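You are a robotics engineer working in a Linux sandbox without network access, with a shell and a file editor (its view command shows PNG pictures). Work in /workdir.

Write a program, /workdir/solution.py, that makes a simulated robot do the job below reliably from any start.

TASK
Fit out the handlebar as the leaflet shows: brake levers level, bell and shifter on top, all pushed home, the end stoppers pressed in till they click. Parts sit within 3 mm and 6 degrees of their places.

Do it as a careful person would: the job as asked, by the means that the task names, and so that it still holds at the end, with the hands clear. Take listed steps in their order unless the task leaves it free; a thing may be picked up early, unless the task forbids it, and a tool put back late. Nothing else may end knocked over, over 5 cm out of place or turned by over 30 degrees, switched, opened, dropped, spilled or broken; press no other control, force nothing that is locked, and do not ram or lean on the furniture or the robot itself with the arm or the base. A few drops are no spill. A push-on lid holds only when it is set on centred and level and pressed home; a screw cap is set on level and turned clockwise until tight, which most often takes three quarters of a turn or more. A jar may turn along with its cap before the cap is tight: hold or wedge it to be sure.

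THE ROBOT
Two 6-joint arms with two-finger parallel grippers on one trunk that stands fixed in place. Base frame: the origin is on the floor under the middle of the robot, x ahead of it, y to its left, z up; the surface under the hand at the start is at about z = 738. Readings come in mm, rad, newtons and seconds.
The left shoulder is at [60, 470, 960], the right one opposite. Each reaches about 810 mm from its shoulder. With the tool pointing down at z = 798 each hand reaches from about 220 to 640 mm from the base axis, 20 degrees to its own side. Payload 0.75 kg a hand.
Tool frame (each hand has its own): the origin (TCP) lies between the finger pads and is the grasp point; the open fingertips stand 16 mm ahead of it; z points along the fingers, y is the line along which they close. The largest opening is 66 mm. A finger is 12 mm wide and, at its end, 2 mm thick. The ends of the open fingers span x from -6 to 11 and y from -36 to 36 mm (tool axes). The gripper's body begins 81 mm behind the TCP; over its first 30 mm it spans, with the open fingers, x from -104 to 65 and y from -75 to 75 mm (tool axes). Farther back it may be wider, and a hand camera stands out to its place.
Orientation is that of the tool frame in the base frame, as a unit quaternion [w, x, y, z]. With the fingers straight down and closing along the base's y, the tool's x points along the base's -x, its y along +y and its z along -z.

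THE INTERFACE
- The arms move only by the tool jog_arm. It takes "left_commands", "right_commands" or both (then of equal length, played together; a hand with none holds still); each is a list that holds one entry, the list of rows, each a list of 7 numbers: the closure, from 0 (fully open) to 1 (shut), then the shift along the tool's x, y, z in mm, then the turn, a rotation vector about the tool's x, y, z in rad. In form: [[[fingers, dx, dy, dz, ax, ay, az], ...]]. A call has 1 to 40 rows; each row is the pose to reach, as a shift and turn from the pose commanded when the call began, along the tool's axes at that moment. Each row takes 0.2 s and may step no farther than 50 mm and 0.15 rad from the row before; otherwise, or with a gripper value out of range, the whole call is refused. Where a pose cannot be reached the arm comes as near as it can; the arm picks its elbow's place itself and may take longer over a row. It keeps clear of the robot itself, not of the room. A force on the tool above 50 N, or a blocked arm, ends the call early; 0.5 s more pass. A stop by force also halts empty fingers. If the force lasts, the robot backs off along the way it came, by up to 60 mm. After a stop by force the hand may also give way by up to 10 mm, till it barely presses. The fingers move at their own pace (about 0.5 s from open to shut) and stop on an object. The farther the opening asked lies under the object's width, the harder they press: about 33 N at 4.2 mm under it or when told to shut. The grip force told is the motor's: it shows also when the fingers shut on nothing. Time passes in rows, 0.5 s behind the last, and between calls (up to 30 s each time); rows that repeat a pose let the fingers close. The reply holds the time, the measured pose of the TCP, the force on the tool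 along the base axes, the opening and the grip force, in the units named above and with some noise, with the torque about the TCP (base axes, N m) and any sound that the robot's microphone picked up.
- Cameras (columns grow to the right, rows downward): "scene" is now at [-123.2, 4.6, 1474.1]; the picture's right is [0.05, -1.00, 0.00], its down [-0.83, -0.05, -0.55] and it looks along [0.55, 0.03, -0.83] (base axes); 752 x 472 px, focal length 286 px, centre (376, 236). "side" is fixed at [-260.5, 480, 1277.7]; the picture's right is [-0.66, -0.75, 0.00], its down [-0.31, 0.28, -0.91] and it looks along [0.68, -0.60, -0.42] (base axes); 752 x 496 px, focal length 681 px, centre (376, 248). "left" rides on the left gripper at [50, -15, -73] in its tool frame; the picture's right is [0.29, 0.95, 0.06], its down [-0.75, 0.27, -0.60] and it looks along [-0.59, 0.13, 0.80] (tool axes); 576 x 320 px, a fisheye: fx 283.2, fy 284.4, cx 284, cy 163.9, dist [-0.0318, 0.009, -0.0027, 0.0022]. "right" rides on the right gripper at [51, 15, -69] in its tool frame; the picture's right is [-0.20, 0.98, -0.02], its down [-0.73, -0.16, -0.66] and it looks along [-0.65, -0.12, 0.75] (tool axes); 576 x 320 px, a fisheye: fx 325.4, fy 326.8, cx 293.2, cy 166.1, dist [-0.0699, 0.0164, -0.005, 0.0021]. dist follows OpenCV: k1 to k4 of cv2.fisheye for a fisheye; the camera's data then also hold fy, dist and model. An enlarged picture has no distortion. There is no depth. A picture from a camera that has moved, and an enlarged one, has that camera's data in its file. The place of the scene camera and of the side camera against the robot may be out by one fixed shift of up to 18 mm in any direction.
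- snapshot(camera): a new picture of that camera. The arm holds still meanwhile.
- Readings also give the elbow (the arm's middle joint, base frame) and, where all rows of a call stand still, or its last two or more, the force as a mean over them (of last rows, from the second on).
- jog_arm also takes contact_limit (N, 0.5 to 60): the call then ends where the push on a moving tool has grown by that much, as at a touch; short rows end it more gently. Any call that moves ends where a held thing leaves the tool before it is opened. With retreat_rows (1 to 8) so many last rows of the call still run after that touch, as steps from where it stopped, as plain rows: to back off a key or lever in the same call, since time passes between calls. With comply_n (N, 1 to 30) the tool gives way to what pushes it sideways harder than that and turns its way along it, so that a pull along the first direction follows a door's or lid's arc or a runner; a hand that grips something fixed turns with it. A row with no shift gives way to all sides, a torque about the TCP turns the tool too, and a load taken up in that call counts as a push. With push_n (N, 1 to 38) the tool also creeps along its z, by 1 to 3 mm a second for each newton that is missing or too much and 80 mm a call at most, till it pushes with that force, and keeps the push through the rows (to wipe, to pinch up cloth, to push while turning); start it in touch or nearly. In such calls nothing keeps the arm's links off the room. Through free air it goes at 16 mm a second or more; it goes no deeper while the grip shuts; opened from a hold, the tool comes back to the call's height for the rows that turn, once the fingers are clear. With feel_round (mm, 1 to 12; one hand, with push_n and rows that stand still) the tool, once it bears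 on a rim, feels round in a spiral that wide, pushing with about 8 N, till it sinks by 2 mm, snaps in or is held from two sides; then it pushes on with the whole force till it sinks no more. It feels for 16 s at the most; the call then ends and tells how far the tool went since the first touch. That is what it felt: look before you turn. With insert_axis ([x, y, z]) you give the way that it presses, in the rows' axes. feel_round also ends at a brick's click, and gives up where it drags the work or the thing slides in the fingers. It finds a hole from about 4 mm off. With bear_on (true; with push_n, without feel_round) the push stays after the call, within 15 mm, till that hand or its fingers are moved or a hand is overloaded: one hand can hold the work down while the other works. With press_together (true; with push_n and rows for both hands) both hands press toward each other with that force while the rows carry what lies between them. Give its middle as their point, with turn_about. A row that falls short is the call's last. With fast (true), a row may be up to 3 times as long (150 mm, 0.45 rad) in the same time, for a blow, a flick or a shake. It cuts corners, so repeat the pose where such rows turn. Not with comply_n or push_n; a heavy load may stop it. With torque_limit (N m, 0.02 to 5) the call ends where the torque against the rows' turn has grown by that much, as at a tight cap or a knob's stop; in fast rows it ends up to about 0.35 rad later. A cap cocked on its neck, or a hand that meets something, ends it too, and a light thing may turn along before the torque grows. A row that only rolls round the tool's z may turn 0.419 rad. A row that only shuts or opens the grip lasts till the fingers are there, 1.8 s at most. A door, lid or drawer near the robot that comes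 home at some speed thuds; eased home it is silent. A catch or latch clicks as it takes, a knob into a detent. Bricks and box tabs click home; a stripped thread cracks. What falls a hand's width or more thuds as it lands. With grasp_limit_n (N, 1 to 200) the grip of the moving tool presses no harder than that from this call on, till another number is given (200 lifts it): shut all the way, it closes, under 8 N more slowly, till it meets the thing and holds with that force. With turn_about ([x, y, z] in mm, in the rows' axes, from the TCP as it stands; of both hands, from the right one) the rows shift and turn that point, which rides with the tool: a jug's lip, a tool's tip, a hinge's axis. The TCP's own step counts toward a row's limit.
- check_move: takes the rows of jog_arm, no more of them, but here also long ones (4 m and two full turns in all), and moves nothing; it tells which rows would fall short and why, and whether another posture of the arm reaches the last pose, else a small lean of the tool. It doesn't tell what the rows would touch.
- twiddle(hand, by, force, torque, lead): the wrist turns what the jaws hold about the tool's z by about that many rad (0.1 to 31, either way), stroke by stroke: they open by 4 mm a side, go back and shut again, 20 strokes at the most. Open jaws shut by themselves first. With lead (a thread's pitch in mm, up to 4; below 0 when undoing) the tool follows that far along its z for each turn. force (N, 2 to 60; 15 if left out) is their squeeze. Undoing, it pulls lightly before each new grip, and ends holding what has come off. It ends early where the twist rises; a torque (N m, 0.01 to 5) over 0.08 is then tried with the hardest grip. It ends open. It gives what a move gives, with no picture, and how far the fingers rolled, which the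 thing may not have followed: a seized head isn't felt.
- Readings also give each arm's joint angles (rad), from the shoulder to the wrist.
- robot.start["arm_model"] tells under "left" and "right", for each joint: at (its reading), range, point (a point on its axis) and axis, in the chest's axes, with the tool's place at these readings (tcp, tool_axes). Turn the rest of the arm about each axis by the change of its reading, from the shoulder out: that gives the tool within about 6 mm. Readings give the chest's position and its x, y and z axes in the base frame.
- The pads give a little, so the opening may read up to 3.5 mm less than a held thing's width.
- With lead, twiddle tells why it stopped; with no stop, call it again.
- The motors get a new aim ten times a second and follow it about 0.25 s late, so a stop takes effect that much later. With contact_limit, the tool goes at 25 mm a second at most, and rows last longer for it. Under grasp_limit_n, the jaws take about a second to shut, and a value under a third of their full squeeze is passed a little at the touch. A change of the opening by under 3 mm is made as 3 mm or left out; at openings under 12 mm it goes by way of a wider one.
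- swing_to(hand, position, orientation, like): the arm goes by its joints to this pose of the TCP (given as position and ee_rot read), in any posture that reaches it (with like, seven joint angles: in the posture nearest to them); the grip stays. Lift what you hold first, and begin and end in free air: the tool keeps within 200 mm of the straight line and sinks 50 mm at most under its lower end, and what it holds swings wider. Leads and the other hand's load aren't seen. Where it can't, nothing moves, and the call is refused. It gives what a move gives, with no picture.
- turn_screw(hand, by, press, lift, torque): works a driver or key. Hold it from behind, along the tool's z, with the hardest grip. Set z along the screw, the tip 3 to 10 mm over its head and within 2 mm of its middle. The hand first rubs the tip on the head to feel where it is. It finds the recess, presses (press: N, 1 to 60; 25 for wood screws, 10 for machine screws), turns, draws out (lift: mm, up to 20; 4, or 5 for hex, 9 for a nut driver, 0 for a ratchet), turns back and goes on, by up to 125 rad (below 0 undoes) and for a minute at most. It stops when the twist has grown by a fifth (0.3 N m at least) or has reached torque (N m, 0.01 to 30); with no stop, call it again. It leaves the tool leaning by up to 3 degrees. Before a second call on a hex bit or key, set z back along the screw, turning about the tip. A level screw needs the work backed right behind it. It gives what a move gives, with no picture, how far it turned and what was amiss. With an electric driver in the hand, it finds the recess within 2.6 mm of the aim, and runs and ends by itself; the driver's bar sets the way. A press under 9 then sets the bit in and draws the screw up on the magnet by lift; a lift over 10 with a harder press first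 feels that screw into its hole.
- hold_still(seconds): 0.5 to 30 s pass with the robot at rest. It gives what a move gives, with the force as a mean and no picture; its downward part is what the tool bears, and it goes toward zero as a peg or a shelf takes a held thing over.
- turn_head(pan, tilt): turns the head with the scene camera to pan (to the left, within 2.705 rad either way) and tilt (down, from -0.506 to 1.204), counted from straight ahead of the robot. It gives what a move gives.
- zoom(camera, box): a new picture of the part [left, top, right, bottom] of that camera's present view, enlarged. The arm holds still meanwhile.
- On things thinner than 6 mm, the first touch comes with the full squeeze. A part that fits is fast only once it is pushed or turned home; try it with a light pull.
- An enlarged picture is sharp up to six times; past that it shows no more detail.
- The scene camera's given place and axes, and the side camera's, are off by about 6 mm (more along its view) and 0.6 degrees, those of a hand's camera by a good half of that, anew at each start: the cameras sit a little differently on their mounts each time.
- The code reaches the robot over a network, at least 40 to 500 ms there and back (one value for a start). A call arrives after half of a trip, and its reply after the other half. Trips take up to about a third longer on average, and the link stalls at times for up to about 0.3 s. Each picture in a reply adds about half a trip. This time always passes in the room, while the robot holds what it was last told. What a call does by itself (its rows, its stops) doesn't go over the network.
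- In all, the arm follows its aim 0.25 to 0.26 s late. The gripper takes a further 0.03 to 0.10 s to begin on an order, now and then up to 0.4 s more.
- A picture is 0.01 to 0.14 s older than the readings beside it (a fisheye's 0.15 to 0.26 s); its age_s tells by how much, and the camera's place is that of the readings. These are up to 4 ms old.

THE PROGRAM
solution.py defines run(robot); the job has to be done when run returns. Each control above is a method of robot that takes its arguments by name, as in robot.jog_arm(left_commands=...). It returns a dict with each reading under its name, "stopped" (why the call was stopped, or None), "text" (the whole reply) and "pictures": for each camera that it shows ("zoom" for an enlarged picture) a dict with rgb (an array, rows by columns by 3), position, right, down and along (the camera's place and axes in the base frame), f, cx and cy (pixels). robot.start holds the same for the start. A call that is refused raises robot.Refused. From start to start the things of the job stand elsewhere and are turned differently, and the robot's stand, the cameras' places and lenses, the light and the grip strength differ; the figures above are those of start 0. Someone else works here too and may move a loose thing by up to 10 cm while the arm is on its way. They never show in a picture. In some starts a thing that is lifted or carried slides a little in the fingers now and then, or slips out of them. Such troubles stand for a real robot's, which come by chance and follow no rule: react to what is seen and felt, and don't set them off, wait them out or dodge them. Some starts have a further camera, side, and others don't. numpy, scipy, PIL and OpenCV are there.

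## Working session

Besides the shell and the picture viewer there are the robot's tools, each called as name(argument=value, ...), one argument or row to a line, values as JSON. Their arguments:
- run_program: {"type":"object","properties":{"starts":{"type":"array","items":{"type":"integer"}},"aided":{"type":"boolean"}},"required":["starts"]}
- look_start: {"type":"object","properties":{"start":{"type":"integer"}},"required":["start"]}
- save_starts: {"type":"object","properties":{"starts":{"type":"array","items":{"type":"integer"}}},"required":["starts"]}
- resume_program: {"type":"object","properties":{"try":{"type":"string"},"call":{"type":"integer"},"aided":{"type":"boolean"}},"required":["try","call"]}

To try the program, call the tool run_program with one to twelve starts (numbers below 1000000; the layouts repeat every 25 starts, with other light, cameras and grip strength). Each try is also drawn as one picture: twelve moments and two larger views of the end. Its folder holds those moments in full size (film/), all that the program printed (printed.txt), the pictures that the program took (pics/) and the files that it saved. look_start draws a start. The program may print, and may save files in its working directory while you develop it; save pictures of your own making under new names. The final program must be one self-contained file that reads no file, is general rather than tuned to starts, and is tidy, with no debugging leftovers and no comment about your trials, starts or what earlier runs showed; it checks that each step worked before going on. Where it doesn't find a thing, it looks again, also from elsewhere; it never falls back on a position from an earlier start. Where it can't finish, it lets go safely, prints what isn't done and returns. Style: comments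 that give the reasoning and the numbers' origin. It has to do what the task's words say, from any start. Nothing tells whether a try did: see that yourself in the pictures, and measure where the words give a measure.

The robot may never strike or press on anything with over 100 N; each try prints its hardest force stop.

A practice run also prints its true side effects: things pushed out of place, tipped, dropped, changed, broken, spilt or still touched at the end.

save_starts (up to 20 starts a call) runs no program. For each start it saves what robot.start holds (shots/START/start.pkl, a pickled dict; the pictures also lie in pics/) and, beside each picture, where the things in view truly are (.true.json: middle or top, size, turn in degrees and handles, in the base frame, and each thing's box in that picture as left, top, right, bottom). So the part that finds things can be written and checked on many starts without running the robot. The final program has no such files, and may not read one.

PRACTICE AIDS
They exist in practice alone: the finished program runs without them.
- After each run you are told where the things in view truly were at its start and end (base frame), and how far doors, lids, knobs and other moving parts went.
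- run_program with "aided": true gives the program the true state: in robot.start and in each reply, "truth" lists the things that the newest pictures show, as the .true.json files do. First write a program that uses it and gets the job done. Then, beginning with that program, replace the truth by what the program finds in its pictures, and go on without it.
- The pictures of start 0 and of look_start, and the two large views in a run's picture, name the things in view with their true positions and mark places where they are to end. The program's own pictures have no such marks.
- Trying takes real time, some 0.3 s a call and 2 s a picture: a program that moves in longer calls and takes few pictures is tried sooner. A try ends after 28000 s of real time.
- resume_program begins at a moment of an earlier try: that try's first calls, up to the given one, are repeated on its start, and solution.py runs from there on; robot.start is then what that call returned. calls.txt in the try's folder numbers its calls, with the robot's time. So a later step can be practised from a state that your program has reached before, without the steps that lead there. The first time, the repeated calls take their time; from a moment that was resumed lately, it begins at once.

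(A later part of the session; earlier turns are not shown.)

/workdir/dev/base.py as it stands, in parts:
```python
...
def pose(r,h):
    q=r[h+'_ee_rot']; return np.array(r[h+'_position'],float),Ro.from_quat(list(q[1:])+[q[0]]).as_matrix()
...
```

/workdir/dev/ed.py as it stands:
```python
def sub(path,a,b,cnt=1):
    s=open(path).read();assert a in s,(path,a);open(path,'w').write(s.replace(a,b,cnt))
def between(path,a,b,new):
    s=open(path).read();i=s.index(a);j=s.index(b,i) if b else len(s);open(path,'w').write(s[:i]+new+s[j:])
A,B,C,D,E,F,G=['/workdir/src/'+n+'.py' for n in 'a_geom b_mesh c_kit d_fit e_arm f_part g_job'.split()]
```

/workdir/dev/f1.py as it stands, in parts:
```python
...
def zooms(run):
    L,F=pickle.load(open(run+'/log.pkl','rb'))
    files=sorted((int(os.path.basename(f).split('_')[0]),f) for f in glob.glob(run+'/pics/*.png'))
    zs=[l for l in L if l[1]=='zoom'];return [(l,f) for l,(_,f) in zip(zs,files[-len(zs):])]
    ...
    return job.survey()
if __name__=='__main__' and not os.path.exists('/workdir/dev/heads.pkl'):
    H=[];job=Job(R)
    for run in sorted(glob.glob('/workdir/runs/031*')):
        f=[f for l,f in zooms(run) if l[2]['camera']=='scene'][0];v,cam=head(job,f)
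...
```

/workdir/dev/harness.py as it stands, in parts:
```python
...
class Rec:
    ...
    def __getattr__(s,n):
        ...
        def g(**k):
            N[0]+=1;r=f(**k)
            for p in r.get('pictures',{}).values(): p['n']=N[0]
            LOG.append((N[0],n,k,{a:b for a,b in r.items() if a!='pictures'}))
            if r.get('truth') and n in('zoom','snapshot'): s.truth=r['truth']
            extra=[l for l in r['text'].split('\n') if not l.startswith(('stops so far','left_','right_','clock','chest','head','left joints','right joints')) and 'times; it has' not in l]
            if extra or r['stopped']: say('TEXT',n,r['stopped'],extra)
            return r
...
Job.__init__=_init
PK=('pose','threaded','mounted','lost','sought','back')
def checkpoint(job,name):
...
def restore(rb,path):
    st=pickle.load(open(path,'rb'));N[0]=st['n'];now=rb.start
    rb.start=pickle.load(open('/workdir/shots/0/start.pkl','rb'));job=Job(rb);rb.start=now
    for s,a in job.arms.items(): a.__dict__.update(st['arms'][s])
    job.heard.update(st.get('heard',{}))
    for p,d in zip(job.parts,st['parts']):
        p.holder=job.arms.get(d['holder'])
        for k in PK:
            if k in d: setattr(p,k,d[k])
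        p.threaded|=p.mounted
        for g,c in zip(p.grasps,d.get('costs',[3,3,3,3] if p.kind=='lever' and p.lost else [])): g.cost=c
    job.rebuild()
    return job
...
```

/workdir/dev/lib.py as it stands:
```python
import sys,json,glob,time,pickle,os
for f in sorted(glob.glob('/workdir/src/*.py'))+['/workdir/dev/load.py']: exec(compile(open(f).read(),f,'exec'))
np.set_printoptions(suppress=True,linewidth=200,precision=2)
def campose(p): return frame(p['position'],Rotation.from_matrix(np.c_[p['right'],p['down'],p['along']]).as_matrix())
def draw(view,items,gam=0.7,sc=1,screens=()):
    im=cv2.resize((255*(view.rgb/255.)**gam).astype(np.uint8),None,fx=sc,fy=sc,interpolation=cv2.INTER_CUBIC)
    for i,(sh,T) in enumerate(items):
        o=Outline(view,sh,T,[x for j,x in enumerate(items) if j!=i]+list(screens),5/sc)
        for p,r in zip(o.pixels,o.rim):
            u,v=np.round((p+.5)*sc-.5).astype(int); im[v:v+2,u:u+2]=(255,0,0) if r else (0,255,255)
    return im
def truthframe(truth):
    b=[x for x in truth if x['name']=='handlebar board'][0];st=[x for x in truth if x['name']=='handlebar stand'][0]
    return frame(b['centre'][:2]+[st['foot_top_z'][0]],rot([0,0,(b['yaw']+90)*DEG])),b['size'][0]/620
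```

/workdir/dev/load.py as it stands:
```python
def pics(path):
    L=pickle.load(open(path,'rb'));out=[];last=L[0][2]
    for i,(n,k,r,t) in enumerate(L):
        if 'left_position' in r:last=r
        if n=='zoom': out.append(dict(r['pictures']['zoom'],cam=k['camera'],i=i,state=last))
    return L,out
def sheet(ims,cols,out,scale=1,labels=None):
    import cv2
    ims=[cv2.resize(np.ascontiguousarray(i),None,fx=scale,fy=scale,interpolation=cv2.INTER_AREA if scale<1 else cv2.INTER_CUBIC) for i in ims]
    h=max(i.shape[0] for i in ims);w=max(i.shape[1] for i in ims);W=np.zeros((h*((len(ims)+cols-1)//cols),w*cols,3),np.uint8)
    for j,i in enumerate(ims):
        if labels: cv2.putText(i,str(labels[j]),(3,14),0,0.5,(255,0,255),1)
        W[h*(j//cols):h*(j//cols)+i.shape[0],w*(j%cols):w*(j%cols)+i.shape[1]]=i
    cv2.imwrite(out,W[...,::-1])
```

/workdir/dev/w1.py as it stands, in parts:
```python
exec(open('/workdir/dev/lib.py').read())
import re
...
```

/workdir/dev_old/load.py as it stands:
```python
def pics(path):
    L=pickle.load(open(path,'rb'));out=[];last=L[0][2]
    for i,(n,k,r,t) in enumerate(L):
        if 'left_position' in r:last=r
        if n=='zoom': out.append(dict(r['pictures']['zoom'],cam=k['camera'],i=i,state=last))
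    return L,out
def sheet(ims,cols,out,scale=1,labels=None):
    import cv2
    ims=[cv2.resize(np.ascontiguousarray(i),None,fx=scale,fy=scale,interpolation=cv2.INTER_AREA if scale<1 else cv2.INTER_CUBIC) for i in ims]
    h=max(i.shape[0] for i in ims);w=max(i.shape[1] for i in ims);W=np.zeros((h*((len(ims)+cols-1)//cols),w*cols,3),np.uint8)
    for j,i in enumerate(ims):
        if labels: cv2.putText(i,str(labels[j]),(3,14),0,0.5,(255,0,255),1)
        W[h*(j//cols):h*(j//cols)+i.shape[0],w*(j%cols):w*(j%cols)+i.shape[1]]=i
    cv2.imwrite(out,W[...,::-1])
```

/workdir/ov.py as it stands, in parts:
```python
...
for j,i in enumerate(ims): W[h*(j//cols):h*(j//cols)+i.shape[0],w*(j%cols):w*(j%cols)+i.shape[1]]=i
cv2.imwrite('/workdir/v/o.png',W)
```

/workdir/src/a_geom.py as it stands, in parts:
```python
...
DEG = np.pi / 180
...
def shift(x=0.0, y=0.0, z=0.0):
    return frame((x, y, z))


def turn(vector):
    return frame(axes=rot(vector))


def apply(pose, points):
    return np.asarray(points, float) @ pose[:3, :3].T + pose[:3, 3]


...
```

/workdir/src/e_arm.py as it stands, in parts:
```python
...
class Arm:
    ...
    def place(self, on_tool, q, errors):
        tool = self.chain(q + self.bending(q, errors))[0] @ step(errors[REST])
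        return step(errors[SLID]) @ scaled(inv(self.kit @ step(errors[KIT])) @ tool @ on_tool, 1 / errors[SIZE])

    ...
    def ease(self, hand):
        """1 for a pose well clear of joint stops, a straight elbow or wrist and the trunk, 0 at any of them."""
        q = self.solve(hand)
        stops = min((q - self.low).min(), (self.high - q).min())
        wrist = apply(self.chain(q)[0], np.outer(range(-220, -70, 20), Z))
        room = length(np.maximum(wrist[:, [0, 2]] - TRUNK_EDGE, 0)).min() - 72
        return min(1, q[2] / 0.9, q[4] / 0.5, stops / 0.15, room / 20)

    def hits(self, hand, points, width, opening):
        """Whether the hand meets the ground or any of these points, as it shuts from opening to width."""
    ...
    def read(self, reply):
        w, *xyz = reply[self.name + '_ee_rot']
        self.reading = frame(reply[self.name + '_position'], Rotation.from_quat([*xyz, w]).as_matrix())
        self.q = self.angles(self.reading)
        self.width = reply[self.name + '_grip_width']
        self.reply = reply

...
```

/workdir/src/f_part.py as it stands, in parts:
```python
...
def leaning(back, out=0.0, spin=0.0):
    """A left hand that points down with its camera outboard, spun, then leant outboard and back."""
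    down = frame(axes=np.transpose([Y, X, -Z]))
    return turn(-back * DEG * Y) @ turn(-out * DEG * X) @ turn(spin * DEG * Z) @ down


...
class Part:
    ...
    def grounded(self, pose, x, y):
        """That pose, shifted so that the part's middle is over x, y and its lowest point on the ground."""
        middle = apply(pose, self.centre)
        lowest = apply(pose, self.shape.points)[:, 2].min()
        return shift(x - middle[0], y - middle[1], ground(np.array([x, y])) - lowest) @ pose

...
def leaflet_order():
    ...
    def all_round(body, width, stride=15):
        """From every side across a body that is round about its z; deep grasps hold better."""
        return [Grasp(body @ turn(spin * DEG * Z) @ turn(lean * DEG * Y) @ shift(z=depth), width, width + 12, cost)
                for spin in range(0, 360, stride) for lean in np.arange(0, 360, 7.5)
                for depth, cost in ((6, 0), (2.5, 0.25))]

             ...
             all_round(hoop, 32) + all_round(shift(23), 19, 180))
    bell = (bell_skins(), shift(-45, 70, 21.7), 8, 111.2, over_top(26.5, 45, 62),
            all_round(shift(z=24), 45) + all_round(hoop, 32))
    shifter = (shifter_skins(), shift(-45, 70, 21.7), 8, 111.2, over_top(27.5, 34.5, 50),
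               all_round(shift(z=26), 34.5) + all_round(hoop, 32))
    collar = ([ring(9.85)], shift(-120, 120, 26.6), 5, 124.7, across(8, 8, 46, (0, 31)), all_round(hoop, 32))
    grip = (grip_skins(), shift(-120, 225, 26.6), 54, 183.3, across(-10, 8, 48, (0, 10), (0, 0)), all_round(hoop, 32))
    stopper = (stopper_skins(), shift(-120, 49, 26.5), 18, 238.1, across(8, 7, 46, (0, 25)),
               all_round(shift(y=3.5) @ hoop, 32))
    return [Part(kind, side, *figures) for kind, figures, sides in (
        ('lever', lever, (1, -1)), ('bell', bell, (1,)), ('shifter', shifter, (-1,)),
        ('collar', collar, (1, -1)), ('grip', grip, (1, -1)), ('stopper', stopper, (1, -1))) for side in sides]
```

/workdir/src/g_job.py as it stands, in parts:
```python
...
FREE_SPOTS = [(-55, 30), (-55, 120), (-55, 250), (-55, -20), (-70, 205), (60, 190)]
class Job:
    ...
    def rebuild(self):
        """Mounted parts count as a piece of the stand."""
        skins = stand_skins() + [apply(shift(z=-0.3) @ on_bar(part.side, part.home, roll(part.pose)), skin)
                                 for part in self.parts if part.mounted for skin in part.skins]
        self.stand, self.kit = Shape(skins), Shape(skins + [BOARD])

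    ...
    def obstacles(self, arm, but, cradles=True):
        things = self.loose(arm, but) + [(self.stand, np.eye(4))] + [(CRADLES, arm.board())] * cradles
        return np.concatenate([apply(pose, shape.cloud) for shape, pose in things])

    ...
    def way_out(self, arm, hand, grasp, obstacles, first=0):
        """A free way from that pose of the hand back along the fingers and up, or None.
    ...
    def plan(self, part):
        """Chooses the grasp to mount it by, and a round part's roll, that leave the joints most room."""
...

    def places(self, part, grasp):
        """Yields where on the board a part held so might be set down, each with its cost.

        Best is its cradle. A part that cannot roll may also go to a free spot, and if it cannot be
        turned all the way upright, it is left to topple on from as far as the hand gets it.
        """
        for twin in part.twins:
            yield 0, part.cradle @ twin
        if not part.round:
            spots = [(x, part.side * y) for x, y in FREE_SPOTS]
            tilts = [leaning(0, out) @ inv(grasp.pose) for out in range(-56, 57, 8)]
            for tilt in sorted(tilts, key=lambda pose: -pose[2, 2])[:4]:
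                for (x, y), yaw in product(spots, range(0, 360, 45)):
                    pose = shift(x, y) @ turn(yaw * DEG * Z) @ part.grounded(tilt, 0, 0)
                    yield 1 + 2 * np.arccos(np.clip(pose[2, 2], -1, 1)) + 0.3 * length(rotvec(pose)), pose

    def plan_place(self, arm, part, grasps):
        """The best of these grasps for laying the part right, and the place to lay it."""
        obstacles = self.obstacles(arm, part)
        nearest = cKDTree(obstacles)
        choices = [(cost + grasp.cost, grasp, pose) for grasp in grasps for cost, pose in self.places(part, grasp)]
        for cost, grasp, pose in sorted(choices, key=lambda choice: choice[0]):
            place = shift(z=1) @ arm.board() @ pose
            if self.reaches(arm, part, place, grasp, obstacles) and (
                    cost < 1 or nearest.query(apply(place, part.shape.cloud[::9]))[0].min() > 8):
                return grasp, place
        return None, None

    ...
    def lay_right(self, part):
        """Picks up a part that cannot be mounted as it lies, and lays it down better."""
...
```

run_program(
  starts=[1,5,9,18],
  aided=true,
)

```text
start 1: the program ran to its end; ended at 4922 s after 1489 calls; force stops 0; side effects: bar plug left on the floor; picture: runs/037_start1/film.png
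truly, at the start (base frame, mm): grip collar middle [292.0, 135.0, 784.0], turned 6.0 degrees; handlebar grip middle [282.0, 236.0, 784.0], turned -174.0 degrees; grip collar middle [315.0, -96.0, 784.0], turned 6.0 degrees; handlebar grip middle [325.0, -198.0, 784.0], turned -174.0 degrees; brake lever middle [391.0, 225.0, 789.0], turned 10.0 degrees; bicycle bell middle [367.0, 115.0, 791.0], turned 1.0 degrees; bar end stopper middle [299.0, 63.0, 784.0], turned 6.0 degrees; brake lever middle [430.0, -165.0, 789.0], turned 1.0 degrees; thumb shifter middle [370.0, -20.0, 786.0], turned 11.0 degrees; bar end stopper middle [308.0, -24.0, 784.0], turned 6.0 degrees; handlebar stand middle [491.0, 38.0, 833.0], turned -84.0 degrees; handlebar board middle [419.0, 31.0, 763.0], turned -84.0 degrees
truly, at the end (base frame, mm): grip collar middle [505.0, 157.0, 880.0], turned 9.0 degrees; handlebar grip middle [223.0, 541.0, 763.0], turned 126.0 degrees; grip collar middle [544.0, -81.0, 880.0], turned 9.0 degrees; handlebar grip middle [553.0, -138.0, 880.0], turned -171.0 degrees; brake lever middle [531.0, 167.0, 881.0], turned 9.0 degrees; bicycle bell middle [503.0, 144.0, 892.0], turned 9.0 degrees; bar end stopper middle [514.0, -319.0, 20.0], turned -51.0 degrees; brake lever middle [571.0, -83.0, 880.0], turned 9.0 degrees; thumb shifter middle [531.0, -71.0, 887.0], turned 9.0 degrees; bar end stopper middle [332.0, -53.0, 773.0], turned -27.0 degrees; yellow cycling jersey middle [567.0, -461.0, 783.0], its own corners (two of the hem, then the upper outer ends) [[598.0, -518.0, 749.0], [546.0, -472.0, 749.0], [568.0, -354.0, 749.0], [604.0, -433.0, 749.0]], the middle of its top edge [587.0, -443.0, 825.0], 17% lying open; rusty bearing middle [633.0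, 258.0, 771.0], turned 96.0 degrees
nd
right lever, attempt 9: it is not to be found
right lever, attempt 10: it lies where no hand can take it
right lever False 611
left bell, attempt 1: it is not where it should be
left bell, attempt 2: it lies where no hand can take it
left bell, attempt 3: it lies where no hand can take it
left bell, attempt 4: it is not where it should be
left bell, attempt 5: the fingers did not shut on it squarely
left bell, attempt 6: it is not where it should be
left bell, attempt 7: it is not where it should be
left bell True 813
right shifter, attempt 1: it is not where it should be
right shifter True 881
left collar, attempt 1: dropped
left collar True 936
right collar True 970
left grip, attempt 1: dropped
left grip, attempt 2: the fingers did not shut on it squarely
left grip, attempt 3: the fingers did not shut on it squarely
left grip, attempt 4: the fingers did not shut on it squarely
left grip, attempt 5: the fingers did not shut on it squarely
left grip, attempt 6: the fingers did not shut on it squarely
left grip, attempt 7: the fingers did not shut on it squarely
left grip, attempt 8: the fingers did not shut on it squarely
left grip, attempt 9: the fingers did not shut on it squarely
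left grip, attempt 10: the fingers did not shut on it squarely
left grip False 1196
right grip True 1229
left stopper, attempt 1: dropped
left stopper, attempt 2: it lies where no hand can take it
left stopper, attempt 3: it lies where no hand can take it
left stopper, attempt 4: it lies where no hand can take it
left stopper, attempt 5: it lies where no hand can take it
left stopper, attempt 6: it lies where no hand can take it
left stopper, attempt 7: it lies where no hand can take it
left stopper, attempt 8: it lies where no hand can take it
left stopper, attempt 9: it lies where no hand can take it
left stopper, attempt 10: it lies where no hand can take it
left stopper False 1367
right stopper, attempt 1: dropped
right stopper, attempt 2: it lies where no hand can take it
right stopper, attempt 3: it lies where no hand can take it
right stopper, attempt 4: it lies where no hand can take it
right stopper, attempt 5: it lies where no hand can take it
right stopper, attempt 6: it lies where no hand can take it
right stopper, attempt 7: it lies where no hand can take it
right stopper, attempt 8: it lies where no hand can take it
right stopper, attempt 9: it lies where no hand can take it
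right stopper, attempt 10: it lies where no hand can take it
right stopper False 1489

start 5: the program ran to its end; ended at 6135 s after 1869 calls; force stops 0; side effects: bar plug right on the floor; bar plug left was dropped, not set down; picture: runs/037_start5/film.png
truly, at the start (base frame, mm): grip collar middle [322.0, 70.0, 781.0], turned 1.0 degrees; handlebar grip middle [320.0, 168.0, 781.0], turned -179.0 degrees; grip collar middle [327.0, -154.0, 781.0], turned 1.0 degrees; handlebar grip middle [330.0, -252.0, 781.0], turned -179.0 degrees; brake lever middle [425.0, 149.0, 786.0], turned 6.0 degrees; bicycle bell middle [389.0, 25.0, 788.0], turned 1.0 degrees; bar end stopper middle [324.0, 1.0, 781.0], turned 1.0 degrees; brake lever middle [433.0, -228.0, 786.0], turned -3.0 degrees; thumb shifter middle [392.0, -126.0, 783.0], turned 1.0 degrees; bar end stopper middle [326.0, -84.0, 781.0], turned 1.0 degrees; handlebar stand middle [507.0, -38.0, 828.0], turned -89.0 degrees; handlebar board middle [437.0, -39.0, 761.0], turned -89.0 degrees; rusty bearing middle [667.0, 171.0, 770.0], turned 91.0 degrees
truly, at the end (base frame, mm): grip collar middle [526.0, 77.0, 874.0], turned 1.0 degrees; handlebar grip middle [526.0, 132.0, 874.0], turned -179.0 degrees; grip collar middle [110.0, -158.0, 51.0], turned 71.0 degrees; handlebar grip middle [531.0, -207.0, 874.0], turned -179.0 degrees; brake lever middle [553.0, 86.0, 874.0], turned 1.0 degrees; bicycle bell middle [602.0, 239.0, 772.0], turned -27.0 degrees; bar end stopper middle [108.0, -129.0, 57.0], turned -110.0 degrees; brake lever middle [556.0, -158.0, 874.0], turned 1.0 degrees; thumb shifter middle [519.0, -141.0, 880.0], turned 1.0 degrees; bar end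 stopper middle [435.0, -68.0, 18.0], turned 130.0 degrees; yellow cycling jersey middle [547.0, -540.0, 781.0], its own corners (two of the hem, then the upper outer ends) [[573.0, -600.0, 747.0], [525.0, -551.0, 747.0], [556.0, -434.0, 747.0], [586.0, -515.0, 747.0]], the middle of its top edge [569.0, -524.0, 823.0], 17% lying open
left lever True 68
right lever True 113
left bell, attempt 1: dropped
left bell, attempt 3: it lies where no hand can take it
left bell, attempt 4: it lies where no hand can take it
left bell, attempt 5: it lies where no hand can take it
left bell, attempt 6: it lies where no hand can take it
left bell, attempt 7: it lies where no hand can take it
left bell, attempt 8: it lies where no hand can take it
left bell, attempt 9: it lies where no hand can take it
left bell, attempt 10: it lies where no hand can take it
left bell False 273
right shifter, attempt 1: dropped
right shifter True 347
left collar True 377
right collar, attempt 1: dropped
right collar, attempt 2: it is not where it should be
right collar, attempt 3: it is not where it should be
right collar, attempt 4: it lies where no hand can take it
right collar, attempt 5: it lies where no hand can take it
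right collar, attempt 6: it is not where it should be
right collar, attempt 7: it lies where no hand can take it
right collar, attempt 8: it lies where no hand can take it
right collar, attempt 9: it lies where no hand can take it
right collar, attempt 10: it is not where it should be
right collar False 513
left grip True 542
right grip True 572
left stopper, attempt 1: dropped
left stopper, attempt 2: it is not where it should be
left stopper, attempt 4: it is not to be found
left stopper, attempt 5: it is not to be found
left stopper, attempt 6: it lies where no hand can take it
left stopper, attempt 7: it lies where no hand can take it
left stopper, attempt 8: the fingers did not shut on it squarely
left stopper, attempt 9: it lies where no hand can take it
left stopper, attempt 10: it is not to be found
left stopper False 1090
right stopper, attempt 1: it is not where it should be
right stopper, attempt 2: it is not to be found
right stopper, attempt 3: it is not to be found
right stopper, attempt 4: it is not to be found
right stopper, attempt 5: it is not to be found
right stopper, attempt 6: it is not to be found
right stopper, attempt 7: it is not to be found
right stopper, attempt 8: it is not to be found
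right stopper, attempt 9: it is not to be found
right stopper, attempt 10: it lies where no hand can take it
right stopper False 1869

start 9: the program ran to its end; ended at 2881 s after 1084 calls; force stops 0; side effects: none; picture: runs/037_start9/film.png
truly, at the start (base frame, mm): grip collar middle [327.0, 131.0, 784.0], turned 4.0 degrees; handlebar grip middle [320.0, 234.0, 784.0], turned -176.0 degrees; grip collar middle [343.0, -105.0, 784.0], turned 4.0 degrees; handlebar grip middle [350.0, -209.0, 784.0], turned -176.0 degrees; brake lever middle [431.0, 219.0, 788.0], turned 8.0 degrees; bicycle bell middle [400.0, 86.0, 790.0], turned 4.0 degrees; bar end stopper middle [332.0, 57.0, 784.0], turned 4.0 degrees; brake lever middle [458.0, -178.0, 788.0], turned 0.0 degrees; thumb shifter middle [402.0, -52.0, 785.0], turned 4.0 degrees; bar end stopper middle [338.0, -32.0, 784.0], turned 4.0 degrees; handlebar board middle [453.0, 21.0, 762.0], turned -86.0 degrees; handlebar stand middle [527.0, 26.0, 833.0], turned -86.0 degrees
truly, at the end (base frame, mm): grip collar middle [310.0, 92.0, 763.0], turned -64.0 degrees; handlebar grip middle [533.0, 207.0, 881.0], turned -175.0 degrees; grip collar middle [-23.0, -212.0, 61.0], turned -144.0 degrees; handlebar grip middle [563.0, -143.0, 881.0], turned -175.0 degrees; brake lever middle [565.0, 159.0, 882.0], turned 5.0 degrees; bicycle bell middle [535.0, 137.0, 893.0], turned 5.0 degrees; bar end stopper middle [529.0, 258.0, 882.0], turned 5.0 degrees; brake lever middle [587.0, -98.0, 881.0], turned 5.0 degrees; thumb shifter middle [546.0, -83.0, 888.0], turned 5.0 degrees; bar end stopper middle [329.0, -62.0, 772.0], turned 23.0 degrees; yellow cycling jersey middle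 [586.0, -475.0, 781.0], its own corners (two of the hem, then the upper outer ends) [[615.0, -533.0, 748.0], [565.0, -486.0, 748.0], [590.0, -369.0, 748.0], [624.0, -448.0, 747.0]], the middle of its top edge [607.0, -458.0, 823.0], 17% lying open
left lever, attempt 1: dropped
left lever True 98
right lever True 148
left bell, attempt 1: dropped
left bell True 288
right shifter True 332
left collar, attempt 1: it is not where it should be
left collar, attempt 2: it lies where no hand can take it
left collar, attempt 3: it lies where no hand can take it
left collar, attempt 4: it lies where no hand can take it
left collar, attempt 5: it lies where no hand can take it
left collar, attempt 6: something keeps the fingers from it
left collar, attempt 7: it lies where no hand can take it
left collar, attempt 8: it lies where no hand can take it
left collar, attempt 10: it lies where no hand can take it
left collar False 464
right collar, attempt 1: dropped
right collar, attempt 2: it is not where it should be
right collar, attempt 3: it is not where it should be
right collar, attempt 4: it is not where it should be
right collar, attempt 5: it is not where it should be
right collar, attempt 6: it lies where no hand can take it
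right collar, attempt 7: it is not where it should be
right collar, attempt 8: it lies where no hand can take it
right collar, attempt 9: it lies where no hand can take it
right collar, attempt 10: it lies where no hand can take it
right collar False 681
left grip True 711
right grip, attempt 1: it is not home
right grip, attempt 2: it is not home
right grip, attempt 3: it is not home
right grip, attempt 4: it is not home
right grip, attempt 5: it is not home
right grip, attempt 6: it is not home
right grip, attempt 7: it is not home
right grip, attempt 8: it is not home
right grip, attempt 9: it is not home
right grip, attempt 10: it is not home
right grip False 941
left stopper True 974
right stopper, attempt 1: it is not where it should be
right stopper, attempt 2: something keeps the fingers from it
right stopper, attempt 3: it lies where no hand can take it
right stopper, attempt 4: it lies where no hand can take it
right stopper, attempt 5: it lies where no hand can take it
right stopper, attempt 6: it lies where no hand can take it
right stopper, attempt 7: it lies where no hand can take it
right stopper, attempt 8: it lies where no hand can take it
right stopper, attempt 9: it lies where no hand can take it
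right stopper, attempt 10: it lies where no hand can take it
right stopper False 1084

start 18: the program ran to its end; ended at 1932 s after 744 calls; force stops 0; side effects: none; picture: runs/037_start18/film.png
truly, at the start (base frame, mm): grip collar middle [336.0, 216.0, 778.0], turned 12.0 degrees; handlebar grip middle [315.0, 314.0, 778.0], turned -168.0 degrees; grip collar middle [385.0, -6.0, 778.0], turned 12.0 degrees; handlebar grip middle [406.0, -104.0, 778.0], turned -168.0 degrees; brake lever middle [423.0, 315.0, 783.0], turned 17.0 degrees; bicycle bell middle [412.0, 184.0, 785.0], turned 12.0 degrees; bar end stopper middle [352.0, 147.0, 778.0], turned 12.0 degrees; brake lever middle [505.0, -60.0, 783.0], turned 8.0 degrees; thumb shifter middle [448.0, 34.0, 780.0], turned -1.0 degrees; bar end stopper middle [370.0, 63.0, 778.0], turned 12.0 degrees; handlebar board middle [472.0, 129.0, 757.0], turned -78.0 degrees; handlebar stand middle [542.0, 144.0, 826.0], turned -78.0 degrees
truly, at the end (base frame, mm): grip collar middle [538.0, 265.0, 872.0], turned -168.0 degrees; handlebar grip middle [527.0, 319.0, 872.0], turned -168.0 degrees; grip collar middle [588.0, 33.0, 872.0], turned 12.0 degrees; handlebar grip middle [599.0, -22.0, 872.0], turned -168.0 degrees; brake lever middle [563.0, 276.0, 872.0], turned 12.0 degrees; bicycle bell middle [537.0, 252.0, 883.0], turned 12.0 degrees; bar end stopper middle [517.0, 366.0, 872.0], turned 12.0 degrees; brake lever middle [615.0, 33.0, 873.0], turned 12.0 degrees; thumb shifter middle [574.0, 43.0, 878.0], turned 12.0 degrees; bar end stopper middle [609.0, -68.0, 872.0], turned 12.0 degrees; handlebar stand middle [544.0, 145.0, 826.0], turned -78.0 degrees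; handlebar board middle [474.0, 130.0, 757.0], turned -78.0 degrees; rusty bearing middle [658.0, 379.0, 766.0], turned 102.0 degrees; yellow cycling jersey middle [675.0, -342.0, 777.0], its own corners (two of the hem, then the upper outer ends) [[712.0, -395.0, 744.0], [656.0, -356.0, 744.0], [664.0, -236.0, 744.0], [709.0, -310.0, 743.0]], the middle of its top edge [693.0, -322.0, 819.0], 17% lying open; scrap tray middle [699.0, 491.0, 755.0], turned -93.0 degrees; handlebar leaflet middle [785.0, 128.0, 871.0], turned -91.0 degrees
left lever True 73
right lever, attempt 1: dropped
right lever True 156
left bell True 206
right shifter, attempt 1: dropped
right shifter, attempt 3: something keeps the fingers from it
right shifter True 365
left collar, attempt 1: dropped
left collar, attempt 2: it lies where no hand can take it
left collar True 466
right collar, attempt 1: dropped
right collar, attempt 2: it is not home
right collar True 548
left grip True 576
right grip, attempt 1: dropped
right grip True 627
left stopper True 673
right stopper True 744
```

```bash
cd /workdir && for s in 1 5 9 18; do echo "== $s"; grep -h "DROP\|TROUBLE \(mount\|lay_right\|find\)\|>> lay_right\|>> set_down\|>> mount" runs/037_start$s/trace.txt | sed 's/TEXT //; s/TROUBLE //; s/>> //; s/left /l./; s/right /r./g; s/it lies where no hand can take it/NOHAND/; s/it is not where it should be/NOTTHERE/; s/lay_r.//; s/  */ /g' | grep -v "^[0-9]* [lr]\.[a-z]*$" | cut -c1-44 | tr '\n' ';' | cut -c1-1900; echo; done
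```

```text
== 1
22 mount l.lever;78 mount r.lever;97 DROP r.lever 1 [ -37.8 -167.2 137. ];99 mount dropped;110 mount r.lever;163 mount NOTTHERE;175 mount r.lever;186 mount something keeps the fingers from i;215 mount r.lever;249 mount this grasp does not push it home;327 find it is not to be found;407 find it is not to be found;433 NOHAND;527 find it is not to be found;603 find it is not to be found;609 NOHAND;611 mount l.bell;613 mount NOTTHERE;621 NOHAND;627 NOHAND;672 NOTTHERE;672 set_down l.bell;693 the fingers did not shut on it squarely;702 mount l.bell;706 mount NOTTHERE;716 mount l.bell;720 mount NOTTHERE;752 mount l.bell;813 mount r.shifter;815 mount NOTTHERE;823 mount r.shifter;881 mount l.collar;891 DROP l.collar 0 [-121.3 140.2 72.4];893 mount dropped;901 mount l.collar;936 mount r.collar;970 mount l.grip;981 DROP l.grip 2 [ 8.2 299.3 135.3];983 mount dropped;999 mount l.grip;1007 mount the fingers did not shut on it sq;1027 mount l.grip;1035 mount the fingers did not shut on it sq;1065 mount l.grip;1072 mount the fingers did not shut on it sq;1080 mount l.grip;1088 mount the fingers did not shut on it sq;1096 mount l.grip;1105 mount the fingers did not shut on it sq;1113 mount l.grip;1121 mount the fingers did not shut on it sq;1151 mount l.grip;1159 mount the fingers did not shut on it sq;1167 mount l.grip;1175 mount the fingers did not shut on it sq;1183 mount l.grip;1192 mount the fingers did not shut on it sq;1196 mount r.grip;1229 mount l.stopper;1246 DROP l.stopper 1 [-126.2 53.5 145.2];1248 mount dropped;1271 NOHAND;1277 NOHAND;1307 NOHAND;1313 NOHAND;1319 NOHAND;1325 NOHAND;1353 NOHAND;1359 NOHAND;1365 NOHAND;1367 mount r.stopper;1382 DROP r.stopper 1 [-136.6 -39.2 144.7];1384 mount dropped;1395 NOHAND;1401 NOHAND;1429 NOHAND;1435 NOHAND;1441 NOHAND;1447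 NOHAND;1475 NOHAND;1481 NOHAND;1487 NOHAND;

== 5
22 mount l.lever;68 mount r.lever;113 mount l.bell;130 DROP l.bell 1 [-45.8 71.5 119.1];132 mount dropped;151 set_down l.bell;185 NOHAND;213 NOHAND;219 NOHAND;225 NOHAND;231 NOHAND;259 NOHAND;265 NOHAND;271 NOHAND;273 mount r.shifter;287 DROP r.shifter 1 [-37.3 -93.8 119.3];289 mount dropped;300 mount r.shifter;347 mount l.collar;377 mount r.collar;385 DROP r.collar 0 [-120. -117.9 70.2];387 mount dropped;405 NOTTHERE;415 NOTTHERE;445 NOHAND;451 NOHAND;459 NOTTHERE;467 NOHAND;495 NOHAND;501 NOHAND;507 mount r.collar;509 mount NOTTHERE;513 mount l.grip;542 mount r.grip;572 mount l.stopper;586 DROP l.stopper 1 [-120.2 48.1 146.8];588 mount dropped;611 mount l.stopper;613 mount NOTTHERE;631 set_down l.stopper;735 find it is not to be found;815 find it is not to be found;888 NOHAND;894 NOHAND;972 the fingers did not shut on it squarely;1020 NOHAND;1088 find it is not to be found;1090 mount r.stopper;1092 mount NOTTHERE;1174 find it is not to be found;1262 find it is not to be found;1368 find it is not to be found;1444 find it is not to be found;1536 find it is not to be found;1620 find it is not to be found;1726 find it is not to be found;1798 find it is not to be found;1867 NOHAND;

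== 9
22 mount l.lever;35 DROP l.lever 1 [-37.2 164.7 142. ];37 mount dropped;48 mount l.lever;98 mount r.lever;148 mount l.bell;162 DROP l.bell 1 [-42.7 70.6 119.3];164 mount dropped;191 set_down l.bell;209 set_down l.bell;241 mount l.bell;288 mount r.shifter;332 mount l.collar;334 mount NOTTHERE;342 NOHAND;348 NOHAND;376 NOHAND;382 NOHAND;399 something keeps the fingers from it;403 NOHAND;431 NOHAND;451 set_down l.collar;462 NOHAND;464 mount r.collar;477 DROP r.collar 0 [-119.4 -120.7 70.1];479 mount dropped;495 mount r.collar;497 mount NOTTHERE;507 NOTTHERE;539 NOTTHERE;567 mount r.collar;577 mount NOTTHERE;577 set_down r.collar;601 NOHAND;607 mount r.collar;609 mount NOTTHERE;667 NOHAND;673 NOHAND;679 NOHAND;681 mount l.grip;711 mount r.grip;742 mount it is not home;746 mount r.grip;758 mount it is not home;762 mount r.grip;775 mount it is not home;801 mount r.grip;813 mount it is not home;817 mount r.grip;829 mount it is not home;833 mount r.grip;845 mount it is not home;849 mount r.grip;863 mount it is not home;889 mount r.grip;902 mount it is not home;906 mount r.grip;919 mount it is not home;923 mount r.grip;937 mount it is not home;941 mount l.stopper;974 mount r.stopper;976 mount NOTTHERE;992 something keeps the fingers from it;996 NOHAND;1024 NOHAND;1030 NOHAND;1036 NOHAND;1042 NOHAND;1070 NOHAND;1076 NOHAND;1082 NOHAND;

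== 18
22 mount l.lever;73 mount r.lever;89 DROP r.lever 1 [ -37.8 -161.9 140.8];91 mount dropped;102 mount r.lever;156 mount l.bell;206 mount r.shifter;221 DROP r.shifter 0 [-33.5 -94.1 63.4];223 mount dropped;253 set_down r.shifter;271 something keeps the fingers from it;305 set_down r.shifter;316 mount r.shifter;365 mount l.collar;375 DROP l.collar 2 [-65.2 164.6 141.5];377 mount dropped;385 NOHAND;401 set_down l.collar;435 mount l.collar;466 mount r.collar;476 DROP r.collar 2 [ -12.3 -204.9 139.9];478 mount dropped;486 mount r.collar;530 mount it is not home;534 mount r.collar;548 mount l.grip;576 mount r.grip;586 DROP r.grip 1 [-120.2 -226.3 144.7];588 mount dropped;596 mount r.grip;627 mount l.stopper;673 mount r.stopper;
```

```bash
cd /workdir && cat > cs.py <<'EOF'
import sys,pickle,glob,cv2,numpy as np,os
# usage: cs.py size cols run:n,n,n ...   (the last picture at or before call n, with its best fit)
size,cols=int(sys.argv[1]),int(sys.argv[2]);ims=[]
for spec in sys.argv[3:]:
    r,ns=spec.split(':');run='/workdir/runs/'+r.replace('/','_start')
    L,F=pickle.load(open(run+'/log.pkl','rb'))
    files=sorted((int(os.path.basename(f).split('_')[0]),f) for f in glob.glob(run+'/pics/*.png'))
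    zs=[l[0] for l in L if l[1] in('zoom','snapshot')]
    if len(files)<len(zs): print('only',len(files),'of',len(zs))
    files=dict(zip(zs[::-1],[f for _,f in files[::-1]]))
    for n in ns.split(','):
        n=max(z for z in zs if z<=int(n))
        if n not in files: continue
        im=cv2.imread(files[n]);sc=size/max(im.shape);im=cv2.resize((255*(im/255.)**.7).astype(np.uint8),None,fx=sc,fy=sc,interpolation=cv2.INTER_AREA)
        fs=[x for x in F if x[0]==n];t='%s %d'%(r[4:],n)
        for k in {x[3] for x in fs}:
            x=max((x for x in fs if x[3]==k),key=lambda x:x[2]);t+=' %.2f'%x[2]
            for u,v in np.round((x[1]+.5)*sc-.5).astype(int): im[v:v+1,u:u+1]=(0,255,0)
        cv2.putText(im,t,(3,14),0,.5,(255,0,255),2);ims.append(im)
cols=min(cols,len(ims));W=np.zeros((size*((len(ims)+cols-1)//cols),size*cols,3),np.uint8)
for j,i in enumerate(ims): W[size*(j//cols):size*(j//cols)+i.shape[0],size*(j%cols):size*(j%cols)+i.shape[1]]=i
cv2.imwrite('/workdir/v/o.png',W)
EOF
python cs.py 300 5 037/1:163,619,1003,1269,1393 037/5:183,395,405,443,613 037/9:340,460,497,507,994; ls runs/037_start1/pics | head -3; ls runs/037_start1/pics | wc -l
```

```text
000_left.json
000_left.png
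000_right.json
774
```

View /workdir/v/o.png

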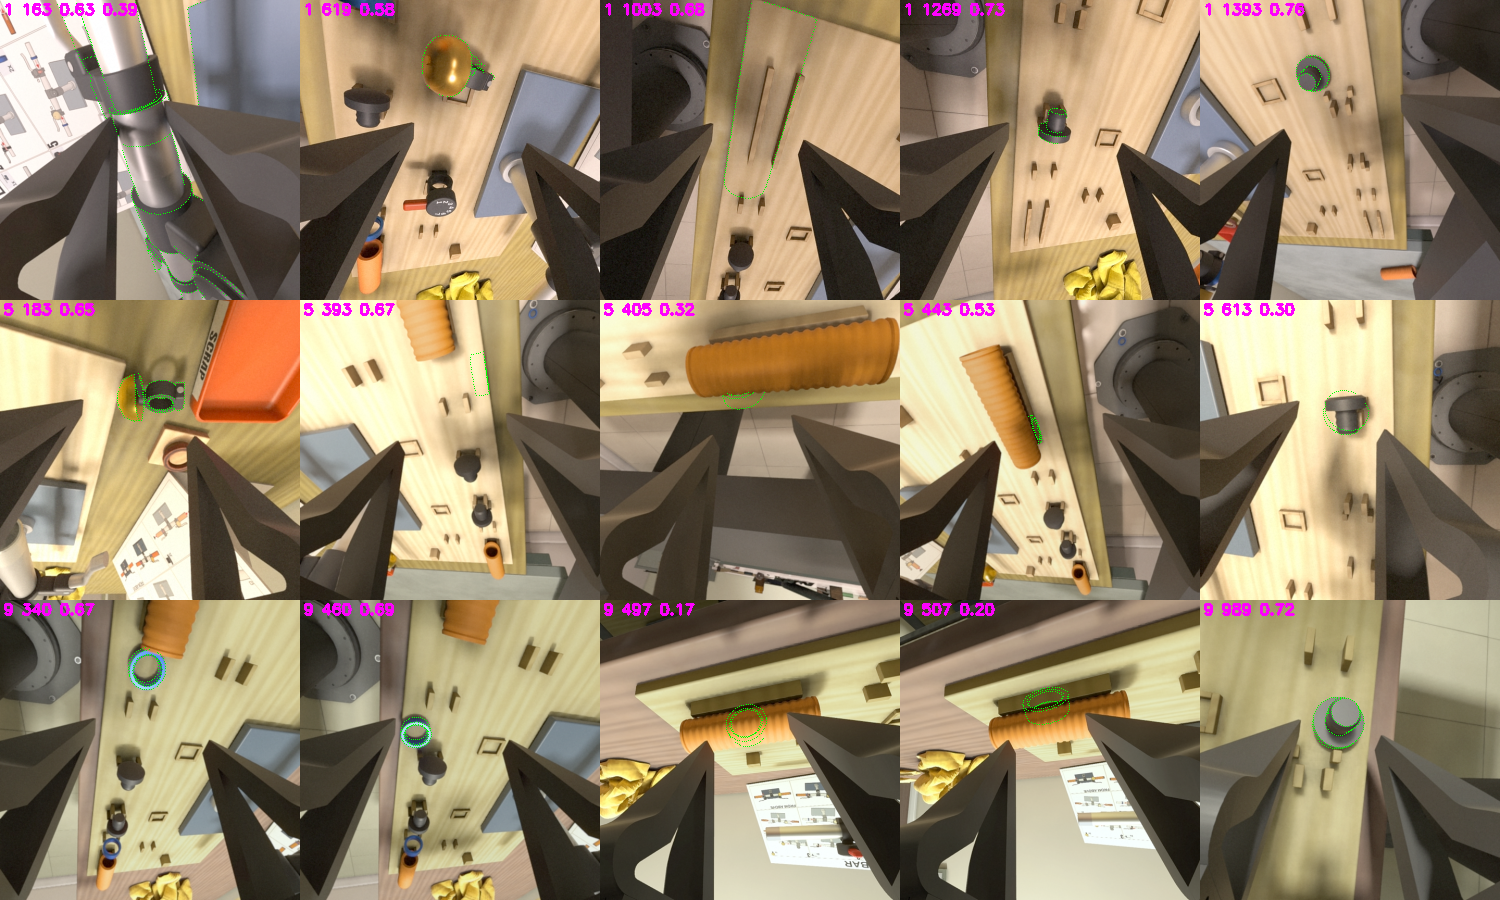

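```bash
cd /workdir && cat > dev/r1.py <<'EOF'
exec(open('/workdir/dev/lib.py').read())
np.set_printoptions(precision=1)
class R: start=pickle.load(open('/workdir/shots/0/start.pkl','rb'))
def restore(path):
    st=pickle.load(open(path,'rb'));job=Job(R)
    for s,a in job.arms.items(): a.__dict__.update(st['arms'][s])
    for p,d in zip(job.parts,st['parts']):
        for k in('pose','threaded','mounted','lost','sought','back'): setattr(p,k,d[k])
    job.rebuild();return job
class Stop(Exception): pass
def what(job,p):
    if job.plan(p): return 'mount'
    def stop(arm,part):
        g,pl=job.plan_place(arm,part,[part.grasp]);h=part.place(arm)@g.pose
        raise Stop('%s hand z %s w%d -> %s axis %s'%(arm.name,h[:3,2],g.width,pl[:3,3],pl[:3,1]))
    job.approach=stop
    try: job.lay_right(p)
    except (Stop,Trouble) as e: return str(e)
if __name__=='__main__':
  for spec in sys.argv[1:]:
    r,n,k=spec.split(':');job=restore(f"/workdir/runs/{r.replace('/','_start')}/cp_find{n}.pkl");p=job.parts[int(k)];t=time.time()
    print(spec,p.name,p.pose[:3,3],'axis',p.pose[:3,1],'low %.1f'%apply(p.pose,p.shape.points)[:,2].min(),what(job,p),'%ds'%(time.time()-t))
EOF
ls runs/037_start1 | grep find | tr '\n' ' ' | sed 's/cp_find//g;s/.pkl//g'; echo; python dev/r1.py 037/1:1271:8 037/1:1395:9 037/1:621:2 037/1:999:6 037/5:185:2 037/5:445:5 037/9:342:4 037/9:462:4 037/9:495:5 037/9:1024:9 037/18:385:4
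```

```text
1027 1065 1080 1096 110 1113 1151 1167 1183 1271 1277 1307 1313 1319 1325 1353 1359 1365 1395 1401 1429 1435 1441 1447 1475 1481 1487 175 433 609 621 627 663 686 702 716 752 823 901 999 
037/1:1271:8 left stopper [-134.9  -46.8   18.7] axis [ 0. -1.  0.] low 3.2 it lies where no hand can take it 1s
037/1:1395:9 right stopper [-116.4  -67.7   12. ] axis [-0.  0.  1.] low 2.2 it lies where no hand can take it 5s
037/1:621:2 left bell [-46.9 101.6  17.7] axis [-0.4  0.3 -0.9] low -1.2 it lies where no hand can take it 1s
037/1:999:6 left grip [-136.1  265.1   55.9] axis [-0.1 -1.  -0.1] low 34.9 mount 0s
037/5:185:2 left bell [194.  291.9  11.9] axis [ 0.  -0.5  0.9] low -16.0 it lies where no hand can take it 0s
037/5:445:5 right collar [-130.2 -195.3    8.6] axis [-1.  -0.1 -0.2] low -7.5 it lies where no hand can take it 0s
037/9:342:4 left collar [-124.3  153.4    4.9] axis [-0. -0.  1.] low -0.8 it lies where no hand can take it 2s
037/9:462:4 left collar [-141.7   81.5    6.5] axis [-0. -0.  1.] low 1.1 it lies where no hand can take it 4s
037/9:495:5 right collar [-135.7 -225.8   20.3] axis [1. 0. 0.] low 4.7 mount 0s
037/9:1024:9 right stopper [-133.7  -74.4    9.7] axis [-0. -0.  1.] low 0.0 it lies where no hand can take it 5s
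037/18:385:4 left collar [-94.3 150.3   5.5] axis [-0.  0. -1.] low 0.3 it lies where no hand can take it 2s
```

```bash
cd /workdir && python - <<'EOF'
exec(open('dev/ed.py').read())
sub(F,"               all_round(shift(y=3.5) @ hoop, 32))","               all_round(shift(y=3.5) @ hoop, 32) + all_round(shift(y=-10) @ hoop, 17.5))")
between(G,"    def places(","    def plan_place(",'''    def places(self, part, grasp, now):
        """Yields where on the board a part held so might be set down, each with its cost.

        Best is its cradle. A part that cannot roll may also go to a free spot, and if it cannot be
        turned all the way upright, it is left to topple on from as far as the hand gets it. Failing
        that, it goes to a free spot as it lies now, where there is room for a better grasp.
        """
        for twin in part.twins:
            yield 0, part.cradle @ twin
        tilts = sorted((leaning(0, out) @ inv(grasp.pose) for out in range(-56, 57, 8)), key=lambda pose: -pose[2, 2])
        costs = [(1 + 2 * np.arccos(np.clip(tilt[2, 2], -1, 1)), tilt) for tilt in tilts[:4 * (not part.round)]]
        for cost, tilt in costs + [(8, now)]:
            lying = part.grounded(tilt, 0, 0)
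            for (x, y), yaw in product(FREE_SPOTS, range(0, 360, 45)):
                pose = shift(x, part.side * y) @ turn(yaw * DEG * Z) @ lying
                yield cost + 0.2 * (3 - np.trace(pose[:3, :3])), pose

''')
sub(G,'''        choices = [(cost + grasp.cost, grasp, pose) for grasp in grasps for cost, pose in self.places(part, grasp)]''','''        choices = [(cost + grasp.cost, grasp, pose) for grasp in grasps
                   for cost, pose in self.places(part, grasp, part.place(arm))]''')
EOF
cat > dev/r2.py <<'EOF'
__name__='x';exec(open('/workdir/dev/r1.py').read())
for spec in sys.argv[1:]:
    r,n,k=spec.split(':');job=restore(f"/workdir/runs/{r.replace('/','_start')}/cp_find{n}.pkl");p=job.parts[int(k)]
    for arm in job.arms.values():
        place,obs=p.place(arm),job.obstacles(arm,p);C=Counter()
        for g in p.handles:
            h=place@g.pose
            C['tilt' if abs(h[2,1])>=.35 else 'up' if h[2,2]>=-.45 else 'ease' if arm.ease(h)<=.05 else 'ground' if arm.hits(h,obs[:0],g.width,g.opening) else 'self' if arm.hits(h,apply(place,p.shape.cloud),g.width,g.opening) else 'obs' if arm.hits(h,obs,g.width,g.opening) else 'way' if not job.way_out(arm,h,g,obs) else 'ok']+=1
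        print(spec,arm.name,dict(C))
    print(what(job,p))
EOF
python dev/r2.py 037/1:1395:9 037/1:621:2 037/5:185:2 037/9:342:4 037/9:462:4 037/9:1024:9 037/18:385:4
```

```text
037/1:1395:9 left {'up': 2976, 'ease': 910, 'obs': 417, 'ok': 133, 'way': 86, 'ground': 86}
037/1:1395:9 right {'up': 2976, 'ease': 497, 'obs': 519, 'ground': 108, 'ok': 501, 'way': 7}
right hand z [ 0.3 -0.4 -0.9] w32 -> [ -55.  -120.    10.8] axis [-0.  0.  1.]
037/1:621:2 left {'tilt': 3072, 'up': 1000, 'ease': 136, 'self': 216, 'obs': 153, 'ground': 31}
037/1:621:2 right {'tilt': 3072, 'up': 1000, 'ease': 518, 'self': 16, 'ground': 2}
it lies where no hand can take it
037/5:185:2 left {'tilt': 2880, 'up': 1124, 'ground': 104, 'self': 144, 'ease': 354, 'obs': 2}
037/5:185:2 right {'tilt': 2880, 'up': 1124, 'ease': 604}
it lies where no hand can take it
037/9:342:4 left {'ground': 393, 'obs': 212, 'up': 1488, 'ease': 158, 'ok': 52, 'way': 1}
037/9:342:4 right {'ease': 735, 'up': 1488, 'ground': 57, 'ok': 7, 'obs': 17}
left hand z [ 0.3  0.3 -0.9] w32 -> [-54.2 251.8   6.7] axis [ 0. -0.  1.]
037/9:462:4 left {'obs': 307, 'ok': 168, 'ground': 109, 'up': 1488, 'ease': 230, 'way': 2}
037/9:462:4 right {'ease': 568, 'up': 1488, 'ground': 58, 'obs': 133, 'ok': 40, 'way': 17}
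left hand z [-0.1 -0.2 -1. ] w32 -> [-55.   30.    6.4] axis [ 0. -0.  1.]
037/9:1024:9 left {'up': 2976, 'ease': 967, 'obs': 157, 'ground': 118, 'ok': 280, 'way': 110}
037/9:1024:9 right {'up': 2976, 'ease': 413, 'ground': 198, 'obs': 259, 'ok': 733, 'way': 29}
right hand z [ 0.2 -0.2 -1. ] w32 -> [ -55.  -120.    10.7] axis [-0. -0.  1.]
037/18:385:4 left {'up': 1488, 'ease': 89, 'obs': 266, 'ground': 378, 'ok': 83}
037/18:385:4 right {'up': 1488, 'ease': 816}
left hand z [-0.1  0.  -1. ] w32 -> [-55.9 249.6   6.2] axis [ 0. -0. -1.]
```

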